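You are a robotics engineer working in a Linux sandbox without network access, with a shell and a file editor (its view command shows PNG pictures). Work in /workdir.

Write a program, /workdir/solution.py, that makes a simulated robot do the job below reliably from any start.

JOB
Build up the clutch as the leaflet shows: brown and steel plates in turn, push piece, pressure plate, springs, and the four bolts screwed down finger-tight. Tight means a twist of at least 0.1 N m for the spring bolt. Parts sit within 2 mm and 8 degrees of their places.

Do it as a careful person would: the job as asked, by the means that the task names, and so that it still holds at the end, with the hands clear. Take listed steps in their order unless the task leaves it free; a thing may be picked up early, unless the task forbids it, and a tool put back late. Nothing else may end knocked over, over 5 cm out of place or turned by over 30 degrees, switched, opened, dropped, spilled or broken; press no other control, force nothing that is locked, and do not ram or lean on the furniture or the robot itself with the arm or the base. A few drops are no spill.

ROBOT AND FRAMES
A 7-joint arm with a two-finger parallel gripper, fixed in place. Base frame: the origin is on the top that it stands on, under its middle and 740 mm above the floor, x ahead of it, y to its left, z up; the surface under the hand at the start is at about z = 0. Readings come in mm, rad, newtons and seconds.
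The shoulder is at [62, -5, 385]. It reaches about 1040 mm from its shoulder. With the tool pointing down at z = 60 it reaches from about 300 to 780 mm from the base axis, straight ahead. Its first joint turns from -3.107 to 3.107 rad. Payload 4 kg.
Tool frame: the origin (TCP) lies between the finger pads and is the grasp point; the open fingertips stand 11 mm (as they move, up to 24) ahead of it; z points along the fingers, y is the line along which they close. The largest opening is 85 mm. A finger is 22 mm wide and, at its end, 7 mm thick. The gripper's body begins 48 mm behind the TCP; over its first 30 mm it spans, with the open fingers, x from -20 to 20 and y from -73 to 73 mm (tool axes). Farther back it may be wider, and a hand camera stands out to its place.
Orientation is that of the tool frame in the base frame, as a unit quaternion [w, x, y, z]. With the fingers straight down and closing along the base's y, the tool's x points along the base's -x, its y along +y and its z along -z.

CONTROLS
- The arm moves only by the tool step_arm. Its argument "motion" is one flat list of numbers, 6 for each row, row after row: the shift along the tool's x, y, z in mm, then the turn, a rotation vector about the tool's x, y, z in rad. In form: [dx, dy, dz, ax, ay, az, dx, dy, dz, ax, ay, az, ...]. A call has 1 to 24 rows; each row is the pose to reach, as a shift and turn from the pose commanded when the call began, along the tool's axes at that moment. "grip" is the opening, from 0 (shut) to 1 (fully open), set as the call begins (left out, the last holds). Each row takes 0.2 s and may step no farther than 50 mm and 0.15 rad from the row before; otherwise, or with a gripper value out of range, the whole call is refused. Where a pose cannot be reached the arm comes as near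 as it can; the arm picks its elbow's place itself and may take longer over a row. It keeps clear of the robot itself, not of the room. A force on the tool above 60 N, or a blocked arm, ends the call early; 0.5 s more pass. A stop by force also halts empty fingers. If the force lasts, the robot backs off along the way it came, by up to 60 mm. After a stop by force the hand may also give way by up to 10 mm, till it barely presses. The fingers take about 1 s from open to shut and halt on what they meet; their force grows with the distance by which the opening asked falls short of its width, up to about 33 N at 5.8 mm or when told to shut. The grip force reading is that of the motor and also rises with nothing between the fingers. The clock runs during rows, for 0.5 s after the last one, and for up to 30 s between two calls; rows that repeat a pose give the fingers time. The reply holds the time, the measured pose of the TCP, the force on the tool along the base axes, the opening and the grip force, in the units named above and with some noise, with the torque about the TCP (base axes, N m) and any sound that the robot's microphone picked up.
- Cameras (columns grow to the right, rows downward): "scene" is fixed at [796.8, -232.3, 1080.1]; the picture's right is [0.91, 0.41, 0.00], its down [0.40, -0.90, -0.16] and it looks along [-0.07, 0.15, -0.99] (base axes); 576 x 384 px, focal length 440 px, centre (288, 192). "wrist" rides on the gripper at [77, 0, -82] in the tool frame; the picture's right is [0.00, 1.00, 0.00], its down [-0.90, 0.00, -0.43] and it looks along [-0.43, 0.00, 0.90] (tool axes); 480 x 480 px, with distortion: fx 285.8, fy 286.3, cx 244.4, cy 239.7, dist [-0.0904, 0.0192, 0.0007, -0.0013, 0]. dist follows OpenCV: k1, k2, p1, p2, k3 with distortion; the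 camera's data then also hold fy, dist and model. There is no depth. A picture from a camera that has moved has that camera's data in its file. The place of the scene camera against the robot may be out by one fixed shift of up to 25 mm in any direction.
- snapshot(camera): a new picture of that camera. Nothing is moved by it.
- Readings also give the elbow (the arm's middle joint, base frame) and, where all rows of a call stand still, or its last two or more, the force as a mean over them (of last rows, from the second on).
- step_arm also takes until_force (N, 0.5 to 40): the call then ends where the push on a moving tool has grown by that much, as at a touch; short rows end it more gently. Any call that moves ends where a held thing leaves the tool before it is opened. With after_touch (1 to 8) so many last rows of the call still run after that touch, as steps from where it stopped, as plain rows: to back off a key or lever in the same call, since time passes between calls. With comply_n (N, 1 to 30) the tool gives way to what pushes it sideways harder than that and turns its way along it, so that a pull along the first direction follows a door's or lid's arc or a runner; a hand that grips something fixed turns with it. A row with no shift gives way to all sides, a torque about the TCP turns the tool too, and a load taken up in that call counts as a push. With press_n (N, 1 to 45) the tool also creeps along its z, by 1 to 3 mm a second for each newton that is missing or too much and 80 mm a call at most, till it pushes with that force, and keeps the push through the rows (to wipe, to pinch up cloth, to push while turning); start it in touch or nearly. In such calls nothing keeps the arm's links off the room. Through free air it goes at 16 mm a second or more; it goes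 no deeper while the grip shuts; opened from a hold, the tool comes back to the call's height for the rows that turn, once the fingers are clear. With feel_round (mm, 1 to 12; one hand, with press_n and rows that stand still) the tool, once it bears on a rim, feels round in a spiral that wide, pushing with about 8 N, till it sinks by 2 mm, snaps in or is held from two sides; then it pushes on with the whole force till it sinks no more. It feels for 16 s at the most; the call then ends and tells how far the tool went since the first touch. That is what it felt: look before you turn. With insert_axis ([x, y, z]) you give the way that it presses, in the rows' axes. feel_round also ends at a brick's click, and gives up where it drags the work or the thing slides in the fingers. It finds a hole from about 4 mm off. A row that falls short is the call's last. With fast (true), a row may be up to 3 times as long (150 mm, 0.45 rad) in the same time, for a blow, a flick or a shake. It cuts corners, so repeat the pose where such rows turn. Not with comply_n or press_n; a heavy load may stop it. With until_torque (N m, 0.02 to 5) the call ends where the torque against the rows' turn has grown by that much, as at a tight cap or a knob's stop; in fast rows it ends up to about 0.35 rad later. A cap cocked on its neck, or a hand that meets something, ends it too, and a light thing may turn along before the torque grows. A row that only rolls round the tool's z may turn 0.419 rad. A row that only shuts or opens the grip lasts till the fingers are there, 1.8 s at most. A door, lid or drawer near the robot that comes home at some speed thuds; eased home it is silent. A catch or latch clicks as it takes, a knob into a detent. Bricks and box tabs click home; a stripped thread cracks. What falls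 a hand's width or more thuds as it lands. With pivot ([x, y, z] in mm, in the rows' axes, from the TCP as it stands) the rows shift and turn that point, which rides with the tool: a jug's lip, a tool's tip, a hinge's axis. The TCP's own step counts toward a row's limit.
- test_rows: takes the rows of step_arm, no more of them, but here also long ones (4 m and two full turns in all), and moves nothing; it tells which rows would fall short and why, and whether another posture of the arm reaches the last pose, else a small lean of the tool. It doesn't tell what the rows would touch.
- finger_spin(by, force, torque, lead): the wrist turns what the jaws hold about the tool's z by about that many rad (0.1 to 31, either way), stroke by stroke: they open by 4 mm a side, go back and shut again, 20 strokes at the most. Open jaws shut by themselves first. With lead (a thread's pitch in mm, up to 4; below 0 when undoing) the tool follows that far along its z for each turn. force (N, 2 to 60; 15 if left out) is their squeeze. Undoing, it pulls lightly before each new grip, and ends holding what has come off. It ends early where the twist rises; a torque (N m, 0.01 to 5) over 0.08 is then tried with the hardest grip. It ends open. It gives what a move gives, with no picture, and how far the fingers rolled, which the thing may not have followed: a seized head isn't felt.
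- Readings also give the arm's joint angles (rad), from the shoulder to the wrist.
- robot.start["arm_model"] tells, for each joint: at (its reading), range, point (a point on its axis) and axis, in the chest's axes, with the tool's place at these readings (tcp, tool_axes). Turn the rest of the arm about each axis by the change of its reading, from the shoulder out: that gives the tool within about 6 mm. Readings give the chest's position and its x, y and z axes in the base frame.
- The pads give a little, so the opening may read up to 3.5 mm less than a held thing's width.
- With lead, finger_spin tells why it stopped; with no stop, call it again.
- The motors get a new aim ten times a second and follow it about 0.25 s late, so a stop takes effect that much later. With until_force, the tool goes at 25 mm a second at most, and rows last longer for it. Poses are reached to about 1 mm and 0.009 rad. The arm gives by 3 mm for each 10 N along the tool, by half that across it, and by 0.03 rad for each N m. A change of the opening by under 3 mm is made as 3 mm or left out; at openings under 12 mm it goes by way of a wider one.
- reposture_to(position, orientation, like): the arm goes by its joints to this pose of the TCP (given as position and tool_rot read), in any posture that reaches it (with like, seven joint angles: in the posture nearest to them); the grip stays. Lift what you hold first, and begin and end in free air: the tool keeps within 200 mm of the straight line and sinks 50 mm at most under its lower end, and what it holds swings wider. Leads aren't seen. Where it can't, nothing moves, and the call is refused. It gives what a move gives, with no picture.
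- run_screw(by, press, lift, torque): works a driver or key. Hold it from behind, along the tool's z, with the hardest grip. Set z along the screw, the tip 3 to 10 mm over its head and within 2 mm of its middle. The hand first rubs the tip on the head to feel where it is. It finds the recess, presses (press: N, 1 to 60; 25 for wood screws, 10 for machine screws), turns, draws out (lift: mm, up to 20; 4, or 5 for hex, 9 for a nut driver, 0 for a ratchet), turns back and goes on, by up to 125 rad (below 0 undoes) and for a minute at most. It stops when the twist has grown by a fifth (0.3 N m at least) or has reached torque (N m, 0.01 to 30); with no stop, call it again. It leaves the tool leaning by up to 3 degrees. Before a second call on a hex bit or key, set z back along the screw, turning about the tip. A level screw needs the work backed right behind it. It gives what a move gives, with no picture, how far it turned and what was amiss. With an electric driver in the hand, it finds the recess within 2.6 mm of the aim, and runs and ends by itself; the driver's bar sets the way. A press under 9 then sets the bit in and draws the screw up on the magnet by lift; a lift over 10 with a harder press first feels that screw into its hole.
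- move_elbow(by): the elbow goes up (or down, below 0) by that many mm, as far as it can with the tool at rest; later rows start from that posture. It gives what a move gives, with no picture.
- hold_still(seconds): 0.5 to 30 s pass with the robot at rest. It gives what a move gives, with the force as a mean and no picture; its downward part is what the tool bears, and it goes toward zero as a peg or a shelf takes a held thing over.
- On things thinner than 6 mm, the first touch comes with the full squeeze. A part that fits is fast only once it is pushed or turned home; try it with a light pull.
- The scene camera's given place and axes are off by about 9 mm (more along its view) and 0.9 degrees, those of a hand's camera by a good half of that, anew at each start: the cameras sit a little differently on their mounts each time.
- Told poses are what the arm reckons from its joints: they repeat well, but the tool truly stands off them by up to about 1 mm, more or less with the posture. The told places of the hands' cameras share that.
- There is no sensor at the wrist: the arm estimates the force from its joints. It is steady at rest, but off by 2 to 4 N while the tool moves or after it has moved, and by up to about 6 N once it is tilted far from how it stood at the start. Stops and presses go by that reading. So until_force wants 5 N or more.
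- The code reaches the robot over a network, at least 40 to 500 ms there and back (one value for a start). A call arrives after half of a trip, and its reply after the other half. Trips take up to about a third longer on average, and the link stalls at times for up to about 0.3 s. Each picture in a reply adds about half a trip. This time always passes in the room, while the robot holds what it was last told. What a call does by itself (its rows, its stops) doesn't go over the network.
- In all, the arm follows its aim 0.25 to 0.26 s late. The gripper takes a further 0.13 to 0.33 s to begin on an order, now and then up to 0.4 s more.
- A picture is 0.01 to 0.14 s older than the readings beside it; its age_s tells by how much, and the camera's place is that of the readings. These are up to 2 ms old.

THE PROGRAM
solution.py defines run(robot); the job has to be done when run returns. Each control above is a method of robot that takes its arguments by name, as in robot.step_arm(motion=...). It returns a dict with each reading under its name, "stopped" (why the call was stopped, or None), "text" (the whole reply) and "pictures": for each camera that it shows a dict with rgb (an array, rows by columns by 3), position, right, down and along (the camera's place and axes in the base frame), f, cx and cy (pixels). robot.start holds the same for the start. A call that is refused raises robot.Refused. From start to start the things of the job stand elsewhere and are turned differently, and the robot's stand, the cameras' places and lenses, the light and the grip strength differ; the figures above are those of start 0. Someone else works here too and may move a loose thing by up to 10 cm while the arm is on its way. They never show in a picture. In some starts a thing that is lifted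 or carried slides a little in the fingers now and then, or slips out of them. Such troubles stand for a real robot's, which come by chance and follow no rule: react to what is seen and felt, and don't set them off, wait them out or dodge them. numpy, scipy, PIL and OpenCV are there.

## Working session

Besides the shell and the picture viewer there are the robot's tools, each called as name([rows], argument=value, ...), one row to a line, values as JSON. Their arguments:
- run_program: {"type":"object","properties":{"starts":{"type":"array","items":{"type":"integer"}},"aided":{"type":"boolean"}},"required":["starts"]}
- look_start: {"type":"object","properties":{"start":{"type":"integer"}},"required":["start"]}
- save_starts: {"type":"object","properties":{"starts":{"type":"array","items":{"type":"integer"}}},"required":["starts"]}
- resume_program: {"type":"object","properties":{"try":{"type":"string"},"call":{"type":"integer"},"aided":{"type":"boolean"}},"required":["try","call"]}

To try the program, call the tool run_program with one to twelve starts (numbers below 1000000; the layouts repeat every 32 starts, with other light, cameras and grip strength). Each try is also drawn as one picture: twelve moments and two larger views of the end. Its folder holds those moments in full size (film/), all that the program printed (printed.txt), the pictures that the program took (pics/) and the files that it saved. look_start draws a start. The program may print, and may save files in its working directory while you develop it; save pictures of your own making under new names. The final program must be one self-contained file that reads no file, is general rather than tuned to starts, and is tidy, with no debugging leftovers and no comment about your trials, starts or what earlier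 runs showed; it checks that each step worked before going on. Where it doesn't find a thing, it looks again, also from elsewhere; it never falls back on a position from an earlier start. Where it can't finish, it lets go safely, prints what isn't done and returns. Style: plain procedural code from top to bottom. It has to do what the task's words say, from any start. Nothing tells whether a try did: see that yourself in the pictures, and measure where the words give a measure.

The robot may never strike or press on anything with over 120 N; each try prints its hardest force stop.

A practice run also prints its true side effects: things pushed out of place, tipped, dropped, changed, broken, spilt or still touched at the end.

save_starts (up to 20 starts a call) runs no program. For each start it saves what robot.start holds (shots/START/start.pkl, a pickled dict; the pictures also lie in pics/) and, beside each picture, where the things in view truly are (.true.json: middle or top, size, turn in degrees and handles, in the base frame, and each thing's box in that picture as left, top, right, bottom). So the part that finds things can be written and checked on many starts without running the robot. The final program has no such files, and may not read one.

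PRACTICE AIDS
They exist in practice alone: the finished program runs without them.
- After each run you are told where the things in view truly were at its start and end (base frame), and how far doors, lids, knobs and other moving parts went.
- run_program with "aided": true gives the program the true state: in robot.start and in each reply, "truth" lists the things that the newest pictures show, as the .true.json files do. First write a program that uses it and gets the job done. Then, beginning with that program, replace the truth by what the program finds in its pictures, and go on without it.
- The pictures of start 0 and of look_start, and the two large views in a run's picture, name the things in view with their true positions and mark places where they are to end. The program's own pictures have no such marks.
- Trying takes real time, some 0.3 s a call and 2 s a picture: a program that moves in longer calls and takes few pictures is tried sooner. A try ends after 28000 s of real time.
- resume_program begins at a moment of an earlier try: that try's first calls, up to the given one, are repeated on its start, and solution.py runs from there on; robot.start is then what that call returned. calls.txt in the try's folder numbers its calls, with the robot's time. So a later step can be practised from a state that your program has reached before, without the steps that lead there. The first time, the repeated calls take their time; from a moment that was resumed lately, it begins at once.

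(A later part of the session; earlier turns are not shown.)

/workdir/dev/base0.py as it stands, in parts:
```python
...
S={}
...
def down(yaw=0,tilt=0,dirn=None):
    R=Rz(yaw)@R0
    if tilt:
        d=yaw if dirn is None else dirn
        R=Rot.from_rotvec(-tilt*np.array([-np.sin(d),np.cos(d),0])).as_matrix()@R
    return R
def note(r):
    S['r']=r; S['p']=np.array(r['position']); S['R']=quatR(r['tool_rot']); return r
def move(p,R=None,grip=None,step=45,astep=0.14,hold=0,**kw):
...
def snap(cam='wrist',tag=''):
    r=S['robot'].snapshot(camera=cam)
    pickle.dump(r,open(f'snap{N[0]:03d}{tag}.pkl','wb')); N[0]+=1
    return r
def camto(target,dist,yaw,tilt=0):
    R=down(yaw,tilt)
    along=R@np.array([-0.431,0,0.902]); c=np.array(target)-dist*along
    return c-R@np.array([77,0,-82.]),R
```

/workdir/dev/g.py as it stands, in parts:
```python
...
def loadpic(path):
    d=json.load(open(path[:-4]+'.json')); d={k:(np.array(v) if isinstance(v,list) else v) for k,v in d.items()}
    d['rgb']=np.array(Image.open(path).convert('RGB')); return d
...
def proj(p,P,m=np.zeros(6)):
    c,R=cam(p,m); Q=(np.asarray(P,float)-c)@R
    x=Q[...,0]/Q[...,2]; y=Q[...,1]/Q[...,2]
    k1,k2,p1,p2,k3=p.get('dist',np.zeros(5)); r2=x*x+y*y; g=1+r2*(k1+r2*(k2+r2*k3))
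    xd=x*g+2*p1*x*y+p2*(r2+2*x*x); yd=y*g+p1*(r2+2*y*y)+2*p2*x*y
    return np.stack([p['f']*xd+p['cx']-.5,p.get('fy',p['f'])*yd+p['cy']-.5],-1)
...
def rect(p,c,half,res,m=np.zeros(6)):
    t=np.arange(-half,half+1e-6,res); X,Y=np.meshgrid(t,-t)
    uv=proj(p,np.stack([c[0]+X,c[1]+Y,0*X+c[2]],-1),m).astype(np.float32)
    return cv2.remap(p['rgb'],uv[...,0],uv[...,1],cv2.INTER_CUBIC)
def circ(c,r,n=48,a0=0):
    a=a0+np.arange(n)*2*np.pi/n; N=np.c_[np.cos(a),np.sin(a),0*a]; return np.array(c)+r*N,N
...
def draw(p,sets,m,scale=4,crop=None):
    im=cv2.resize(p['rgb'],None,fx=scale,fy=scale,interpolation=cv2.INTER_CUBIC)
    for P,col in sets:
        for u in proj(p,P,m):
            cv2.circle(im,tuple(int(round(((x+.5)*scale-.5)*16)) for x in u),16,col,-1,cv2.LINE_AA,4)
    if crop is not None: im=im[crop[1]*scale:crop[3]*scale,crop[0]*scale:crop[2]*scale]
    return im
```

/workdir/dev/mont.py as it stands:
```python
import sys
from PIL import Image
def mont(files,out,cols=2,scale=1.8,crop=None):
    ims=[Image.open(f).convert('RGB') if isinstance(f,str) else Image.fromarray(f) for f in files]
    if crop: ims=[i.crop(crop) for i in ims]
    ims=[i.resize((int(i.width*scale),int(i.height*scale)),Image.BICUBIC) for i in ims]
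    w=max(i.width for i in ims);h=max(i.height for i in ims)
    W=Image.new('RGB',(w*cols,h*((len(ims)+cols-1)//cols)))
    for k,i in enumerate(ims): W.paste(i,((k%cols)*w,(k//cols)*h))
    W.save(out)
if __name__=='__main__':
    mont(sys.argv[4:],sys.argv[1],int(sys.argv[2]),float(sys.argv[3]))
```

View /workdir/v/a.png

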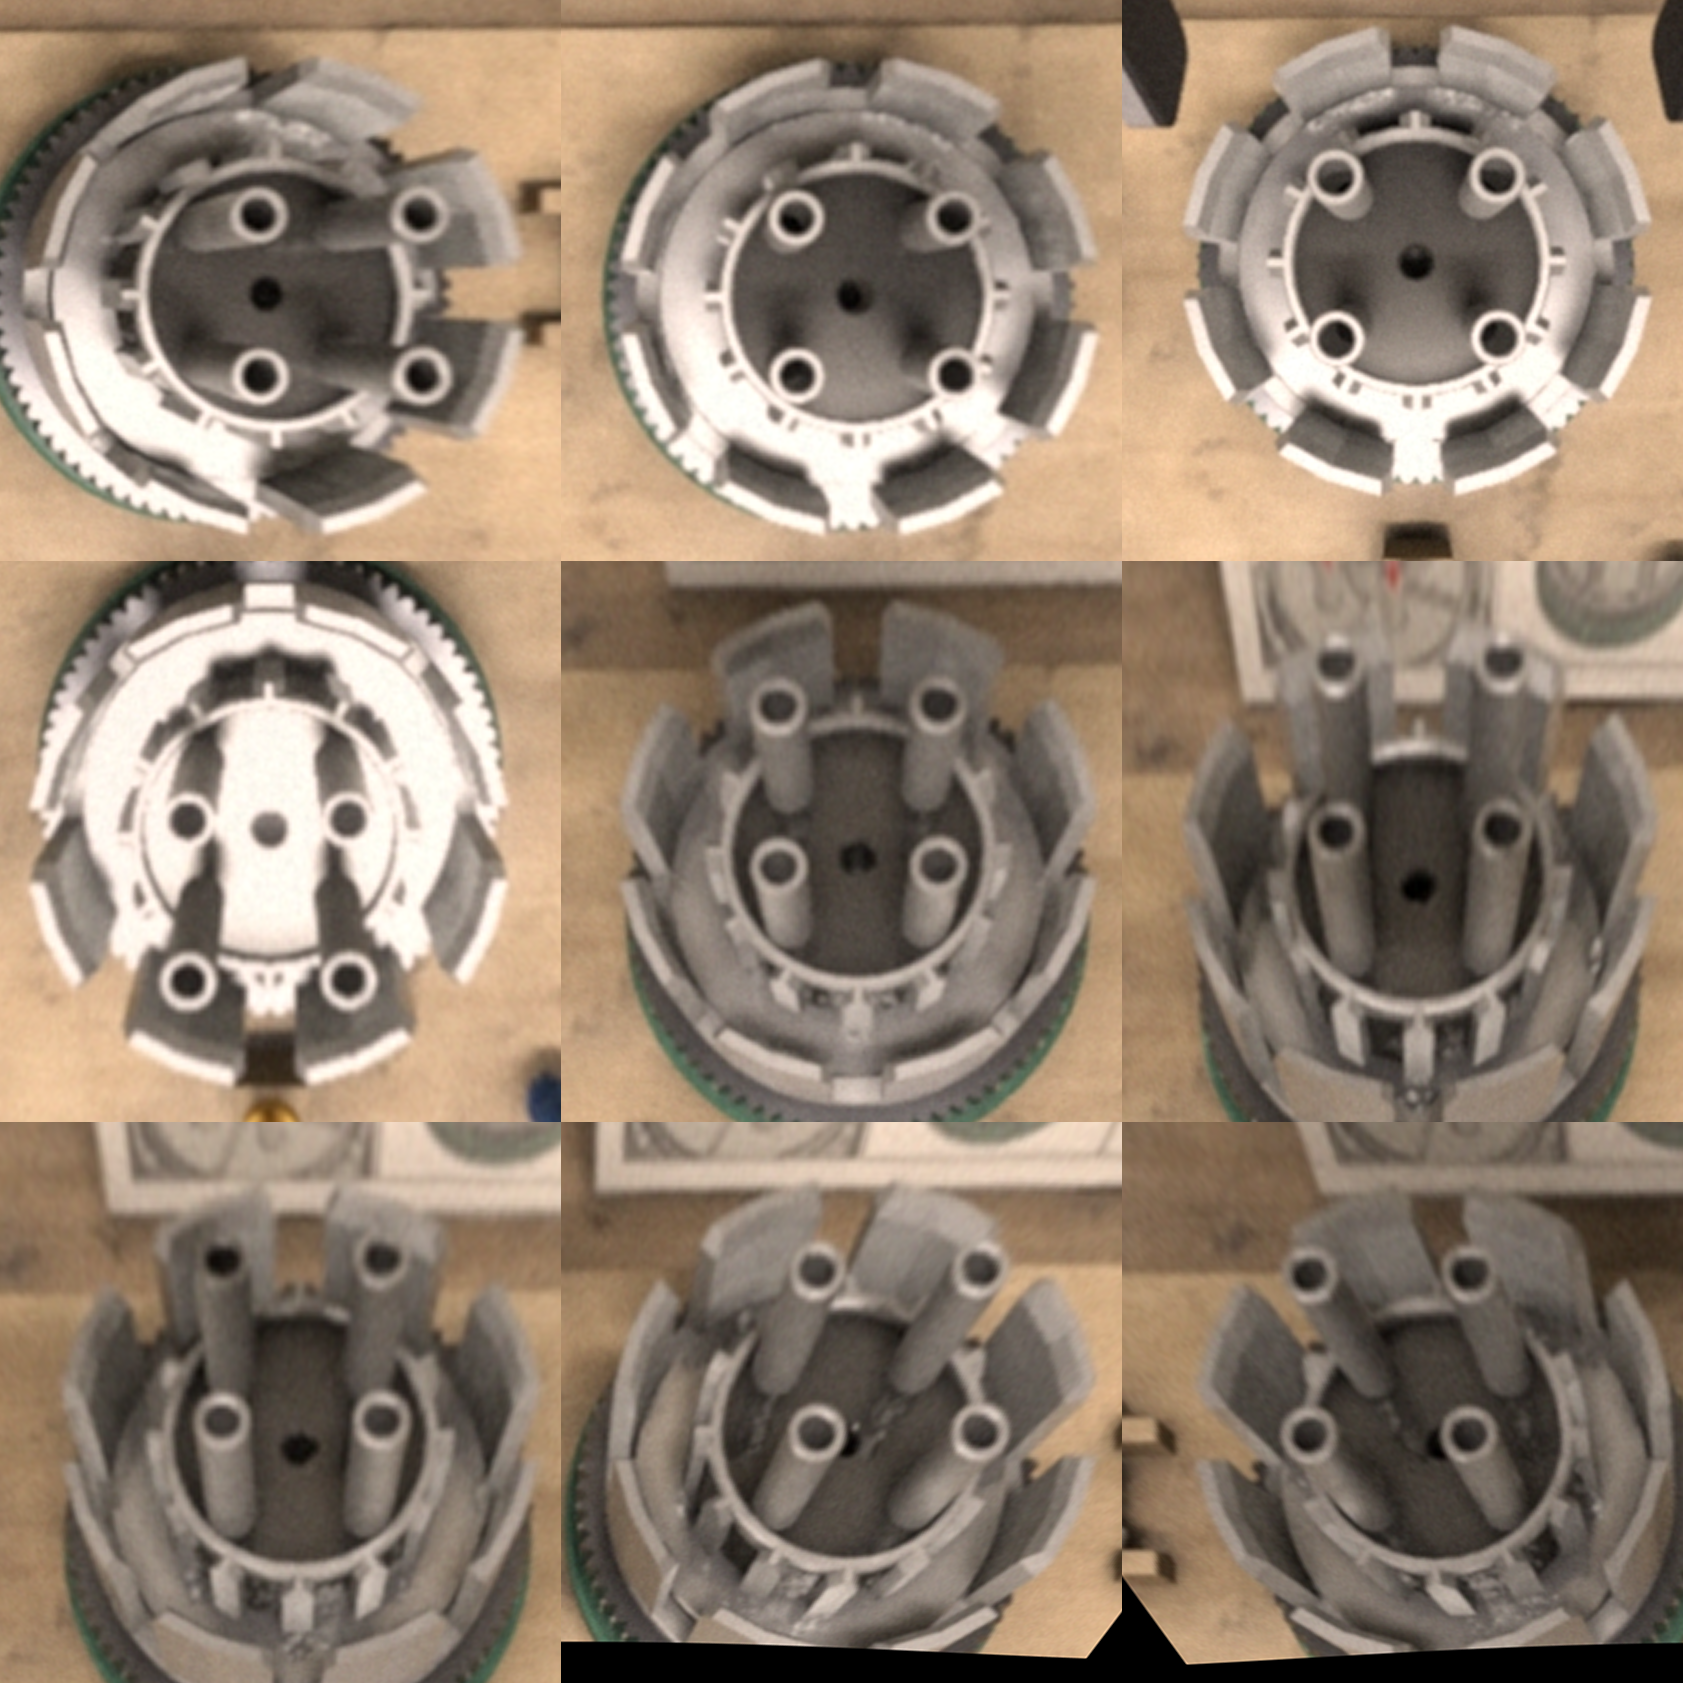

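```bash
cd /workdir/dev; cat > m2.py <<'EOF'
from g import *
P='/workdir/runs/003_start0/pics/'
ids=[7,12,17,23,28,32,35,37,39]
pics=[loadpic(P+f'{i:03d}_wrist.png') for i in ids]
cl=[[(258,215),(420,214),(260,376),(422,375)],[(797,218),(954,216),(798,376),(955,375)],[(1336,179),(1498,177),(1337,339),(1499,338)],
[(188,819),(348,818),(187,981),(349,980)],[(779,706),(937,705),(780,867),(938,866)],[(1336,662),(1501,660),(1336,831),(1500,830)],
[(221,1259),(381,1257),(222,1420),(382,1419)],[(817,1270),(978,1268),(818,1432),(979,1431)],[(1309,1274),(1469,1272),(1309,1435),(1469,1433)]]
ch=[(266,294),(851,296),(1416,263),(269,830),(857,858),(1418,887),(299,1448),None,None]
def back(k,c):
    x=650+(c[0]-561*(k%3)-280)*.25; y=110-(c[1]-561*(k//3)-280)*.25
    return proj(pics[k],[x,y,84])
obs=[[back(k,c) for c in cl[k]] for k in range(9)]
oc=[None if ch[k] is None else back(k,ch[k]) for k in range(9)]
sg=np.array([(-1,1),(1,1),(-1,-1),(1,-1)])
def posts(x): return np.c_[x[6:8]+(sg*x[9])@Rot.from_rotvec([0,0,x[10]]).as_matrix()[:2,:2].T,np.full(4,x[8])]
def res(x):
    r=[(proj(p,posts(x),x[:6])-o).ravel() for p,o in zip(pics,obs)]
    r+=[proj(p,[x[6],x[7],x[11]],x[:6])-o for p,o in zip(pics,oc) if o is not None]
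    return np.concatenate(r)
s=least_squares(res,np.r_[np.zeros(6),650,110,100,18,0,60]); np.set_printoptions(precision=4,suppress=True)
print(s.x,np.std(s.fun)); print(np.sqrt(np.diag(np.linalg.inv(s.jac.T@s.jac)))*np.std(s.fun)); print(s.fun[:72].reshape(9,8).round(2))
np.save('m0.npy',s.x)
m=s.x[:6]
p=loadpic(P+'045_wrist.png')
ims=[draw(p,[(circ([470,-38,25],r)[0],(0,255,0)) for r in (42,53.5)],m,4,(130,130,350,350))]
p=loadpic(P+'055_wrist.png')
ims+=[draw(p,[(circ([830,-38,24],r)[0],(0,255,0)) for r in (41,53.5)],m,4,(130,190,350,410))]
mont(ims,'/workdir/v/a.png',2,1)
EOF
python3 m2.py
```

```text
[  2.0568  -4.3915   5.1502   0.005    0.0066   0.009  650.6112 109.5767
  96.6225  17.9269   0.0002  63.8164] 0.2958964526708592
[0.1867 0.2695 0.1863 0.0016 0.0009 0.0006 0.0428 0.0481 0.1479 0.0303
 0.0015 0.307 ]
[[-0.43  0.24 -0.4  -0.04 -0.31  0.13 -0.37 -0.04]
 [ 0.17 -0.44 -0.05 -0.24  0.34 -0.3   0.41 -0.03]
 [ 0.13  0.44  0.01  0.29 -0.14 -0.5  -0.17 -0.32]
 [-0.04  0.36 -0.18  0.17  0.48 -0.12 -0.17 -0.36]
 [ 0.44 -0.06 -0.15  0.19  0.49  0.19 -0.08  0.38]
 [ 0.01 -0.5  -0.13 -0.37 -0.2   0.08 -0.48  0.37]
 [-0.42 -0.21 -0.3  -0.28 -0.17  0.04  0.08  0.1 ]
 [ 0.21  0.15 -0.37  0.01  0.76  0.12  0.2   0.12]
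 [ 0.07 -0.02  0.22 -0.18 -0.05  0.07  0.24 -0.29]]
```

View /workdir/v/a.png

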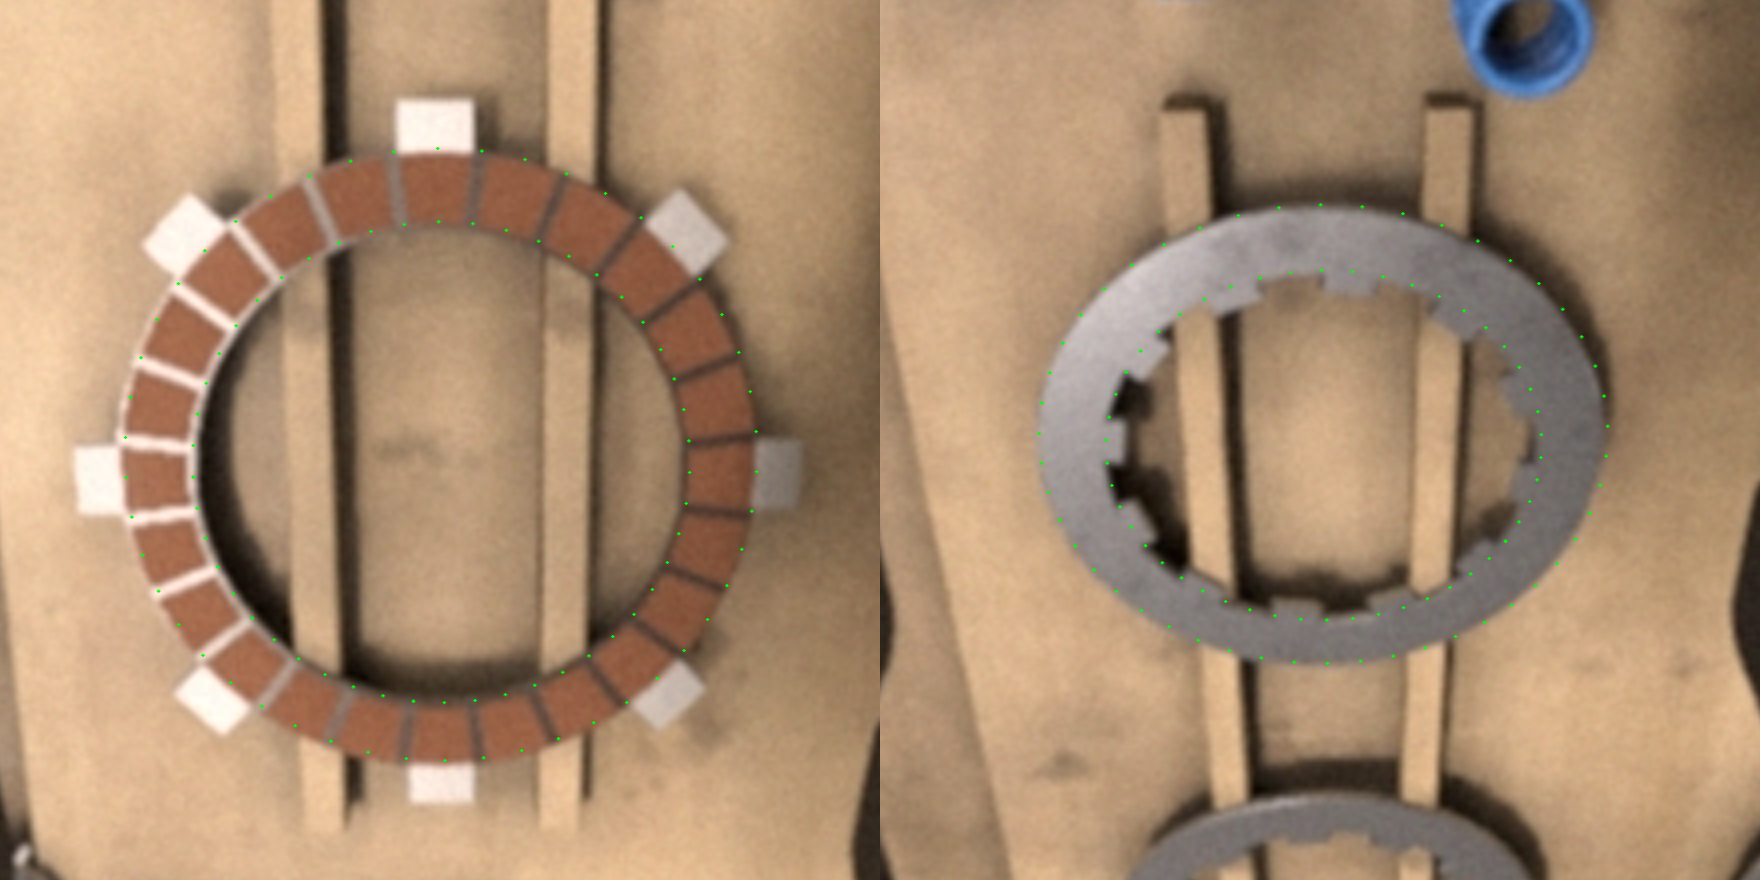

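```bash
cd /workdir; cat > dev/base1.py <<'EOF'
exec(open('/workdir/dev/base0.py').read())
np.set_printoptions(precision=2,suppress=True,linewidth=200)
def setup(robot):
    S['robot']=robot; note(robot.start)
    am=robot.start.get('arm_model') or pickle.load(open('/workdir/shots/0/start.pkl','rb'))['arm_model']
    S['am']=am
def fk(q):
    am=S['am']; R=np.eye(3); t=np.array([0,0,384.8]); pts=[];axs=[]
    for qi,a0,p,a in zip(q,am['at'],np.array(am['point']),np.array(am['axis'])):
        a=a/np.linalg.norm(a); pts.append(R@p+t); axs.append(R@a)
        Q=Rot.from_rotvec(a*(qi-a0)).as_matrix(); t=t+R@(p-Q@p); R=R@Q
    return R@np.array(am['tcp'])+t, R@np.array(am['tool_axes']).T, np.array(pts), np.array(axs)
def ik(p,R,q3=0.):
    p=np.array(p,float); w=p-309.5*R[:,2]
    q=np.array([np.arctan2(w[1],w[0]-60),.7,q3,1.3,0,1.1,0]); free=[0,1,3,4,5,6]
    _,Rq,_,_=fk(q); q[6]=(np.arctan2(R[1,0],R[0,0])-np.arctan2(Rq[1,0],Rq[0,0])+np.pi)%(2*np.pi)-np.pi
    for it in range(60):
        t,Rq,P,A=fk(q); e=np.r_[p-t,300*Rot.from_matrix(R@Rq.T).as_rotvec()]
        if np.linalg.norm(e)<.05: break
        J=np.r_[np.cross(A,t-P).T,300*A.T][:,free]
        d=np.linalg.solve(J.T@J+100*np.eye(6),J.T@e); q[free]+=d*min(1,.4/np.abs(d).max())
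    q=(q+np.pi)%(2*np.pi)-np.pi
    rg=np.array(S['am']['range'])
    return q if np.linalg.norm(e)<.5 and (q>rg[:,0]).all() and (q<rg[:,1]).all() else None
def Rq(R):
    x,y,z,w=Rot.from_matrix(R).as_quat(); return [float(w),float(x),float(y),float(z)]
def go(p,R):
    q=ik(p,R)
    if q is None:
        for q3 in (.5,-.5,1,-1):
            q=ik(p,R,q3)
            if q is not None: break
    if q is None: print('no ik',p); return None
    try: r=note(S['robot'].reposture_to(position=[float(x) for x in p],orientation=Rq(R),like=[float(x) for x in q]))
    except S['robot'].Refused as e: print('REFUSED',e); return None
    print('go t',r['time_s'],np.array(p),'err',S['p']-p,Rot.from_matrix(S['R']@R.T).as_rotvec()*1000,'q',np.array(r['joint angles']),'dq',np.abs(np.array(r['joint angles'])-q).max().round(2),r['stopped'])
    return r
def show(tag,r):
    print(tag,'t',r['time_s'],'p',np.array(r['position']),'F',r['force'],'T',r['ft_torque'],'w',r['width'],'ff',r['finger_force'],r['stopped'], [l for l in r['text'].split('\n') if l.split(':')[0] not in ('time_s','position','tool_rot','force','ft_torque','width','finger_force','joint angles','elbow','chest position','chest axes',"joints allow a turn about the tool's z of")])
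def truth(*names):
    T=S['robot'].snapshot(camera='scene').get('truth',[])
    for t in T:
        if any(n in t['name'] for n in names): print('   ',t['name'],t['centre'],'yaw',t['yaw'],'tilt',t['tilt'],t['foot_top_z'])
    return T
def touch(d,f=6,**kw):
    return move(S['p']+d,until_force=f,step=kw.pop('step',2),**kw)
EOF
cat > solution.py <<'EOF'
exec(open('/workdir/dev/base1.py').read())
def run(robot):
    setup(robot); t0=time.time()
    def view(T,dist,yaw,tilt):
        p,R=camto(T,dist,yaw,tilt)
        move([S['p'][0],S['p'][1],max(S['p'][2],200)]); go([p[0],p[1],200],R); show('v',move(p,R)); snap()
    view([600,110,85],110,0.25,0.75)
    view([650,60,85],110,1.57,0.75)
    view([650,110,85],150,np.pi,-0.44)
    view([650,0,35],110,1.57,0.75)
    view([676,-139,20],110,1.57,0.75)
    view([830,118,30],160,np.pi,-0.6)
    view([830,118,30],150,0.4,0.45)
    move(S['p']+[0,0,100])
    print('real',time.time()-t0)
    for w in (0,0.15,0.3,0.6,1):
        go([545,40,100],down(np.pi/2+0.0*w)) if w==0 else None
        show('g',move([545,40,50],down(np.pi/2),grip=w,hold=6)); snap()
        show('touch',touch(np.array([0,0,-35.]),step=1.5)); show('hold',note(robot.hold_still(seconds=0.5)))
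        move(S['p']+[0,0,15])
    print('real',time.time()-t0)
    move(S['p']+[0,0,120],grip=0)
    for xy,z in (((650+18,110+18),130),((650-58*np.cos(.39),110-58*np.sin(.39)),125),((650-34,110),125)):
        go([xy[0],xy[1],160],down(np.pi))
        move([xy[0],xy[1],z]); show('touch',touch(np.array([0,0,-35.]),step=1.5)); show('hold',note(robot.hold_still(seconds=0.5)))
        move(S['p']+[0,0,50])
    print('real',time.time()-t0)
EOF
```

```text
(no output)
```

run_program(starts=[0])

```text
start 0: the program ran to its end; ended at 139 s after 71 calls; force stops 0; side effects: none; picture: runs/004_start0/film.png
truly, at the start (base frame, mm): friction plate middle [470.0, -38.0, 24.0], turned 0.0 degrees; steel clutch plate middle [830.0, -38.0, 23.0], turned 7.0 degrees; friction plate middle [320.0, -38.0, 24.0], turned 14.0 degrees; steel clutch plate middle [980.0, -38.0, 23.0], turned 21.0 degrees; friction plate middle [470.0, 118.0, 24.0], turned 28.0 degrees; steel clutch plate middle [980.0, 118.0, 23.0], turned 35.0 degrees; friction plate middle [320.0, 118.0, 24.0], turned 42.0 degrees; brass push piece middle [650.0, 0.0, 31.0], turned 0.0 degrees; pressure plate middle [830.0, 118.0, 34.0], turned 0.0 degrees; clutch spring middle [575.0, -42.0, 25.0], turned 0.0 degrees; clutch spring middle [744.0, -6.0, 25.0], turned 93.0 degrees; clutch spring middle [686.0, -68.0, 25.0], turned 44.0 degrees; clutch spring middle [728.0, -56.0, 25.0], turned 164.0 degrees; spring bolt middle [676.0, -139.0, 13.0], turned -80.0 degrees; spring bolt middle [630.0, -95.0, 27.0], turned 0.0 degrees; spring bolt middle [561.0, -126.0, 13.0], turned -149.0 degrees
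truly, at the end (base frame, mm): friction plate middle [470.0, -38.0, 24.0], turned 0.0 degrees; steel clutch plate middle [830.0, -38.0, 23.0], turned 7.0 degrees; friction plate middle [320.0, -38.0, 24.0], turned 14.0 degrees; steel clutch plate middle [980.0, -38.0, 23.0], turned 21.0 degrees; friction plate middle [470.0, 118.0, 24.0], turned 28.0 degrees; steel clutch plate middle [980.0, 118.0, 23.0], turned 35.0 degrees; friction plate middle [320.0, 118.0, 24.0], turned 42.0 degrees; brass push piece middle [650.0, 0.0, 31.0], turned 0.0 degrees; pressure plate middle [830.0, 118.0, 34.0], turned 0.0 degrees; clutch spring middle [575.0, -42.0, 25.0], turned 0.0 degrees; clutch spring middle [744.0, -6.0, 25.0], turned 93.0 degrees; clutch spring middle [686.0, -68.0, 25.0], turned 44.0 degrees; clutch spring middle [728.0, -56.0, 25.0], turned 164.0 degrees; spring bolt middle [676.0, -139.0, 13.0], turned -80.0 degrees; spring bolt middle [630.0, -95.0, 27.0], turned 0.0 degrees; spring bolt middle [561.0, -126.0, 13.0], turned -149.0 degrees
 23.2] F [-3.7, -0.5, 0.7] T [-0.08, -0.2, 0.22] w 84.8 ff 0.1 stopped in row 22: the force on the tool changed by as much as was asked; the commanded pose now lies on the row's line, as far along as the tool got ["stopped in row 22: the force on the tool changed by as much as was asked; the commanded pose now lies on the row's line, as far along as the tool got"]
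hold t 103.5 p [545.8  40.3  23.2] F [-3.5, -0.4, 0.7] T [-0.09, -0.2, 0.22] w 84.8 ff 0.1 None ['mean force: [-3.59, -0.48, 0.7]']
real 77.57237696647644
go t 111.7 [668 128 160] err [ 0.6  0.2 -0.1] [-2. -2.  2.] q [ 0.2   0.97 -0.01  1.11  0.01  1.06 -0.21] dq 0.01 None
touch t 115.6 p [667.8 128.3 121.1] F [-1.1, -0.9, 1.4] T [0.37, -0.08, 0.21] w 0.0 ff 26.5 stopped in row 10: the force on the tool changed by as much as was asked; the commanded pose now lies on the row's line, as far along as the tool got ["stopped in row 10: the force on the tool changed by as much as was asked; the commanded pose now lies on the row's line, as far along as the tool got"]
hold t 116.8 p [667.9 128.3 121.1] F [-0.9, -0.8, 1.1] T [0.36, -0.1, 0.21] w 0.0 ff 26.1 None ['mean force: [-0.99, -0.81, 1.15]']
go t 120.0 [596.36  87.95 160.  ] err [ 0.94 -0.25  0.4 ] [-0. -2.  0.] q [ 0.15  0.81 -0.02  1.47  0.02  0.86 -0.17] dq 0.02 None
touch t 126.5 p [595.7  88.4  95.8] F [-1.0, -1.1, 0.5] T [0.25, 0.1, 0.33] w 0.0 ff 26.7 stopped in row 23: the force on the tool changed by as much as was asked; the commanded pose now lies on the row's line, as far along as the tool got ["stopped in row 23: the force on the tool changed by as much as was asked; the commanded pose now lies on the row's line, as far along as the tool got"]
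hold t 127.7 p [595.9  88.5  95.8] F [-1.0, -1.0, 0.4] T [0.25, 0.09, 0.33] w 0.0 ff 27.2 None ['mean force: [-0.97, -1.03, 0.42]']
go t 130.0 [616 110 160] err [ 0.  -0.1  0.3] [-2.  0.  0.] q [ 0.19  0.85 -0.01  1.37  0.01  0.92 -0.2 ] dq 0.01 None
touch t 137.0 p [616.5 110.4  91.9] F [-3.4, 0.5, -0.3] T [-0.11, -0.44, 0.21] w 0.0 ff 26.8 stopped in row 24: the force on the tool changed by as much as was asked; the commanded pose now lies on the row's line, as far along as the tool got ["stopped in row 24: the force on the tool changed by as much as was asked; the commanded pose now lies on the row's line, as far along as the tool got"]
hold t 138.2 p [616.5 110.4  91.9] F [-3.3, 0.5, -0.6] T [-0.11, -0.45, 0.22] w 0.0 ff 26.6 None ['mean force: [-3.29, 0.52, -0.65]']
real 107.00090026855469
```

```bash
cd /workdir; R=$(ls -d runs/* | tail -1); echo $R; cut -c1-220 $R/printed.txt; ls $R/pics/*wrist.png
```

```text
runs/004_start0
go t 8.3 [609.6  112.45 200.  ] err [-0.3   0.15 -0.7 ] [-0.1  -3.17 -2.44] q [ 0.54  0.68  0.51  2.2  -2.53  0.55 -0.67] dq 0.01 None
v t 9.4 p [609.8 111.6 119. ] F [0.4, -1.7, 0.2] T [0.03, 0.15, 0.32] w 85.1 ff 0.2 None []
go t 16.8 [650.01  69.91 200.  ] err [-0.31  0.29 -0.7 ] [-0.02 -1.04  3.43] q [-0.24  1.   -0.    1.21 -0.77  1.26 -0.96] dq 0.0 None
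v t 18.1 p [649.7  69.2 117.9] F [0.5, -0.4, -0.5] T [-0.04, 0.09, 0.28] w 85.1 ff 0.0 None []
go t 23.9 [616.12 110.   200.  ] err [-0.02  0.1   0.6 ] [ 2.39 -5.8  -1.52] q [ 0.27  0.62  0.03  1.86  0.38  0.25 -0.6 ] dq 0.05 None
v t 25.0 p [616.4 109.6 128. ] F [-0.2, -0.2, -0.8] T [-0.13, -0.14, -0.04] w 85.1 ff 0.1 None []
REFUSED it found no way there; nothing moved
v t 30.5 p [650.4   9.4  67.5] F [-0.9, 0.0, 0.4] T [-0.04, -0.07, 0.04] w 85.1 ff 0.1 None []
go t 34.6 [ 676.01 -129.09  200.  ] err [-0.11 -0.41  0.1 ] [ 1.3   2.35 -1.32] q [-0.51  1.26 -0.    0.58 -0.64  1.69 -1.02] dq 0.0 None
v t 36.3 p [ 676.3 -128.8   52. ] F [-0.8, -1.8, -2.4] T [0.24, 0.01, 0.06] w 85.1 ff 0.0 None []
go t 43.0 [788.18 118.   200.  ] err [ 0.02  0.3  -0.1 ] [ 1.18 -3.03 -3.82] q [ 0.23  0.87  0.04  1.39  0.32  0.31 -0.49] dq 0.07 None
v t 44.5 p [787.5 117.6  77.2] F [-0.6, -2.1, 1.9] T [0.16, -0.08, 0.14] w 85.1 ff 0.1 None []
go t 53.4 [818.89 113.3  200.  ] err [ 0.41 -0.3  -0.1 ] [-1.04 -1.05  2.53] q [ 0.12  1.    0.06  1.02 -0.27  0.71 -2.67] dq 0.07 None
v t 55.4 p [819.  114.2  84.1] F [-0.6, -1.1, -1.4] T [-0.02, -0.11, 0.16] w 85.1 ff 0.1 None []
real 30.370238304138184
go t 61.9 [545  40 100] err [-0.3  0.1 -1.1] [ 1.41  4.24 -1.41] q [ 0.1   0.83  0.03  1.71 -0.04  0.6  -1.62] dq 0.04 None
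g t 64.2 p [545.1  40.1  50.5] F [-2.0, -0.2, -0.6] T [0.06, -0.26, 0.19] w 0.0 ff 25.7 None ['mean force: [-1.93, -0.11, -0.84]']
touch t 67.8 p [545.5  40.   36. ] F [-2.3, 1.8, -0.2] T [-0.23, -0.34, 0.14] w 0.0 ff 25.0 stopped in row 13: the force on the tool changed by as much as was asked; the commanded pose now lies on the row's line, as far 
hold t 69.1 p [545.5  40.   36. ] F [-2.2, 1.9, -0.5] T [-0.24, -0.34, 0.14] w 0.0 ff 25.7 None ['mean force: [-2.16, 1.85, -0.45]']
g t 72.1 p [545.2  39.9  50.7] F [-3.5, -1.2, -3.3] T [0.08, -0.48, 0.03] w 12.8 ff 0.0 None ['mean force: [-3.5, -1.2, -3.21]']
touch t 75.5 p [545.4  39.8  36.5] F [-0.6, -0.8, -1.0] T [0.0, -0.05, 0.32] w 12.8 ff 0.1 stopped in row 12: the force on the tool changed by as much as was asked; the commanded pose now lies on the row's line, as far a
hold t 76.8 p [545.5  39.8  36.5] F [-0.5, -0.7, -1.2] T [0.0, -0.06, 0.32] w 12.8 ff 0.0 None ['mean force: [-0.61, -0.71, -1.21]']
g t 79.8 p [544.8  39.9  49.9] F [-0.2, 0.3, -0.1] T [-0.23, 0.11, 0.3] w 25.9 ff 0.2 None ['mean force: [-0.13, 0.24, -0.07]']
touch t 83.8 p [545.4  39.9  35.8] F [-0.2, -0.4, -1.5] T [0.0, 0.06, 0.31] w 25.9 ff 0.0 stopped in row 14: the force on the tool changed by as much as was asked; the commanded pose now lies on the row's line, as far al
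hold t 85.0 p [545.4  40.   35.8] F [-0.2, -0.4, -1.7] T [0.0, 0.07, 0.31] w 25.9 ff 0.1 None ['mean force: [-0.14, -0.4, -1.75]']
g t 88.5 p [545.2  39.9  49.8] F [0.6, -0.8, -3.6] T [0.1, -0.01, 0.27] w 50.9 ff 0.1 None ['mean force: [0.55, -0.81, -3.57]']
touch t 92.3 p [545.3  39.9  32.7] F [-1.6, -1.6, 0.6] T [0.11, -0.18, 0.35] w 50.9 ff 0.1 stopped in row 14: the force on the tool changed by as much as was asked; the commanded pose now lies on the row's line, as far a
hold t 93.5 p [545.6  40.   32.7] F [-1.1, -1.6, 0.3] T [0.13, -0.16, 0.35] w 50.9 ff 0.0 None ['mean force: [-1.27, -1.55, 0.33]']
g t 96.7 p [545.2  40.1  50.3] F [-2.3, 0.3, -1.4] T [-0.28, -0.14, 0.04] w 84.8 ff 0.0 None ['mean force: [-2.33, 0.28, -1.4]']
touch t 102.2 p [545.8  40.3  23.2] F [-3.7, -0.5, 0.7] T [-0.08, -0.2, 0.22] w 84.8 ff 0.1 stopped in row 22: the force on the tool changed by as much as was asked; the commanded pose now lies on the row's line, as far 
hold t 103.5 p [545.8  40.3  23.2] F [-3.5, -0.4, 0.7] T [-0.09, -0.2, 0.22] w 84.8 ff 0.1 None ['mean force: [-3.59, -0.48, 0.7]']
real 77.57237696647644
go t 111.7 [668 128 160] err [ 0.6  0.2 -0.1] [-2. -2.  2.] q [ 0.2   0.97 -0.01  1.11  0.01  1.06 -0.21] dq 0.01 None
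touch t 115.6 p [667.8 128.3 121.1] F [-1.1, -0.9, 1.4] T [0.37, -0.08, 0.21] w 0.0 ff 26.5 stopped in row 10: the force on the tool changed by as much as was asked; the commanded pose now lies on the row's line, as far 
hold t 116.8 p [667.9 128.3 121.1] F [-0.9, -0.8, 1.1] T [0.36, -0.1, 0.21] w 0.0 ff 26.1 None ['mean force: [-0.99, -0.81, 1.15]']
go t 120.0 [596.36  87.95 160.  ] err [ 0.94 -0.25  0.4 ] [-0. -2.  0.] q [ 0.15  0.81 -0.02  1.47  0.02  0.86 -0.17] dq 0.02 None
touch t 126.5 p [595.7  88.4  95.8] F [-1.0, -1.1, 0.5] T [0.25, 0.1, 0.33] w 0.0 ff 26.7 stopped in row 23: the force on the tool changed by as much as was asked; the commanded pose now lies on the row's line, as far al
hold t 127.7 p [595.9  88.5  95.8] F [-1.0, -1.0, 0.4] T [0.25, 0.09, 0.33] w 0.0 ff 27.2 None ['mean force: [-0.97, -1.03, 0.42]']
go t 130.0 [616 110 160] err [ 0.  -0.1  0.3] [-2.  0.  0.] q [ 0.19  0.85 -0.01  1.37  0.01  0.92 -0.2 ] dq 0.01 None
touch t 137.0 p [616.5 110.4  91.9] F [-3.4, 0.5, -0.3] T [-0.11, -0.44, 0.21] w 0.0 ff 26.8 stopped in row 24: the force on the tool changed by as much as was asked; the commanded pose now lies on the row's line, as far
hold t 138.2 p [616.5 110.4  91.9] F [-3.3, 0.5, -0.6] T [-0.11, -0.45, 0.22] w 0.0 ff 26.6 None ['mean force: [-3.29, 0.52, -0.65]']
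real 107.00090026855469
runs/004_start0/pics/000_wrist.png
runs/004_start0/pics/005_wrist.png
runs/004_start0/pics/010_wrist.png
runs/004_start0/pics/015_wrist.png
runs/004_start0/pics/020_wrist.png
runs/004_start0/pics/025_wrist.png
runs/004_start0/pics/030_wrist.png
runs/004_start0/pics/035_wrist.png
runs/004_start0/pics/040_wrist.png
runs/004_start0/pics/046_wrist.png
runs/004_start0/pics/052_wrist.png
runs/004_start0/pics/058_wrist.png
runs/004_start0/pics/064_wrist.png
```

```bash
cd /workdir/dev; python3 -c "
from g import *
P='/workdir/runs/004_start0/pics/'
mont([P+f'{i:03d}_wrist.png' for i in (5,10,20,25)],'../v/a.png',2,2.6,(84,90,404,410))
m=np.load('m0.npy')[:6]
p=loadpic(P+'015_wrist.png')
def grid(im,half,res):
    im=im.copy()
    n=im.shape[0]
    for r in (30,35,40,45,50,55,60):
        for a in np.arange(0,360,5):
            cv2.circle(im,(int(round(n/2+r/res*np.cos(np.radians(a)))),int(round(n/2+r/res*np.sin(np.radians(a))))),1,(255,0,0) if r%10 else (0,255,0),-1)
    return im
a=grid(rect(p,[650,110,72],66,.15,m),66,.15)
p=loadpic(P+'030_wrist.png')
b=grid(rect(p,[830,118,28],66,.15,m),66,.15)
p=loadpic(P+'035_wrist.png')
mont([a,b,cv2.resize(p['rgb'][100:393,100:393],(881,881),interpolation=cv2.INTER_CUBIC),cv2.resize(loadpic(P+'040_wrist.png')['rgb'],(881,881))],'../v/b.png',2,1)
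"
```

```text
(no output)
```

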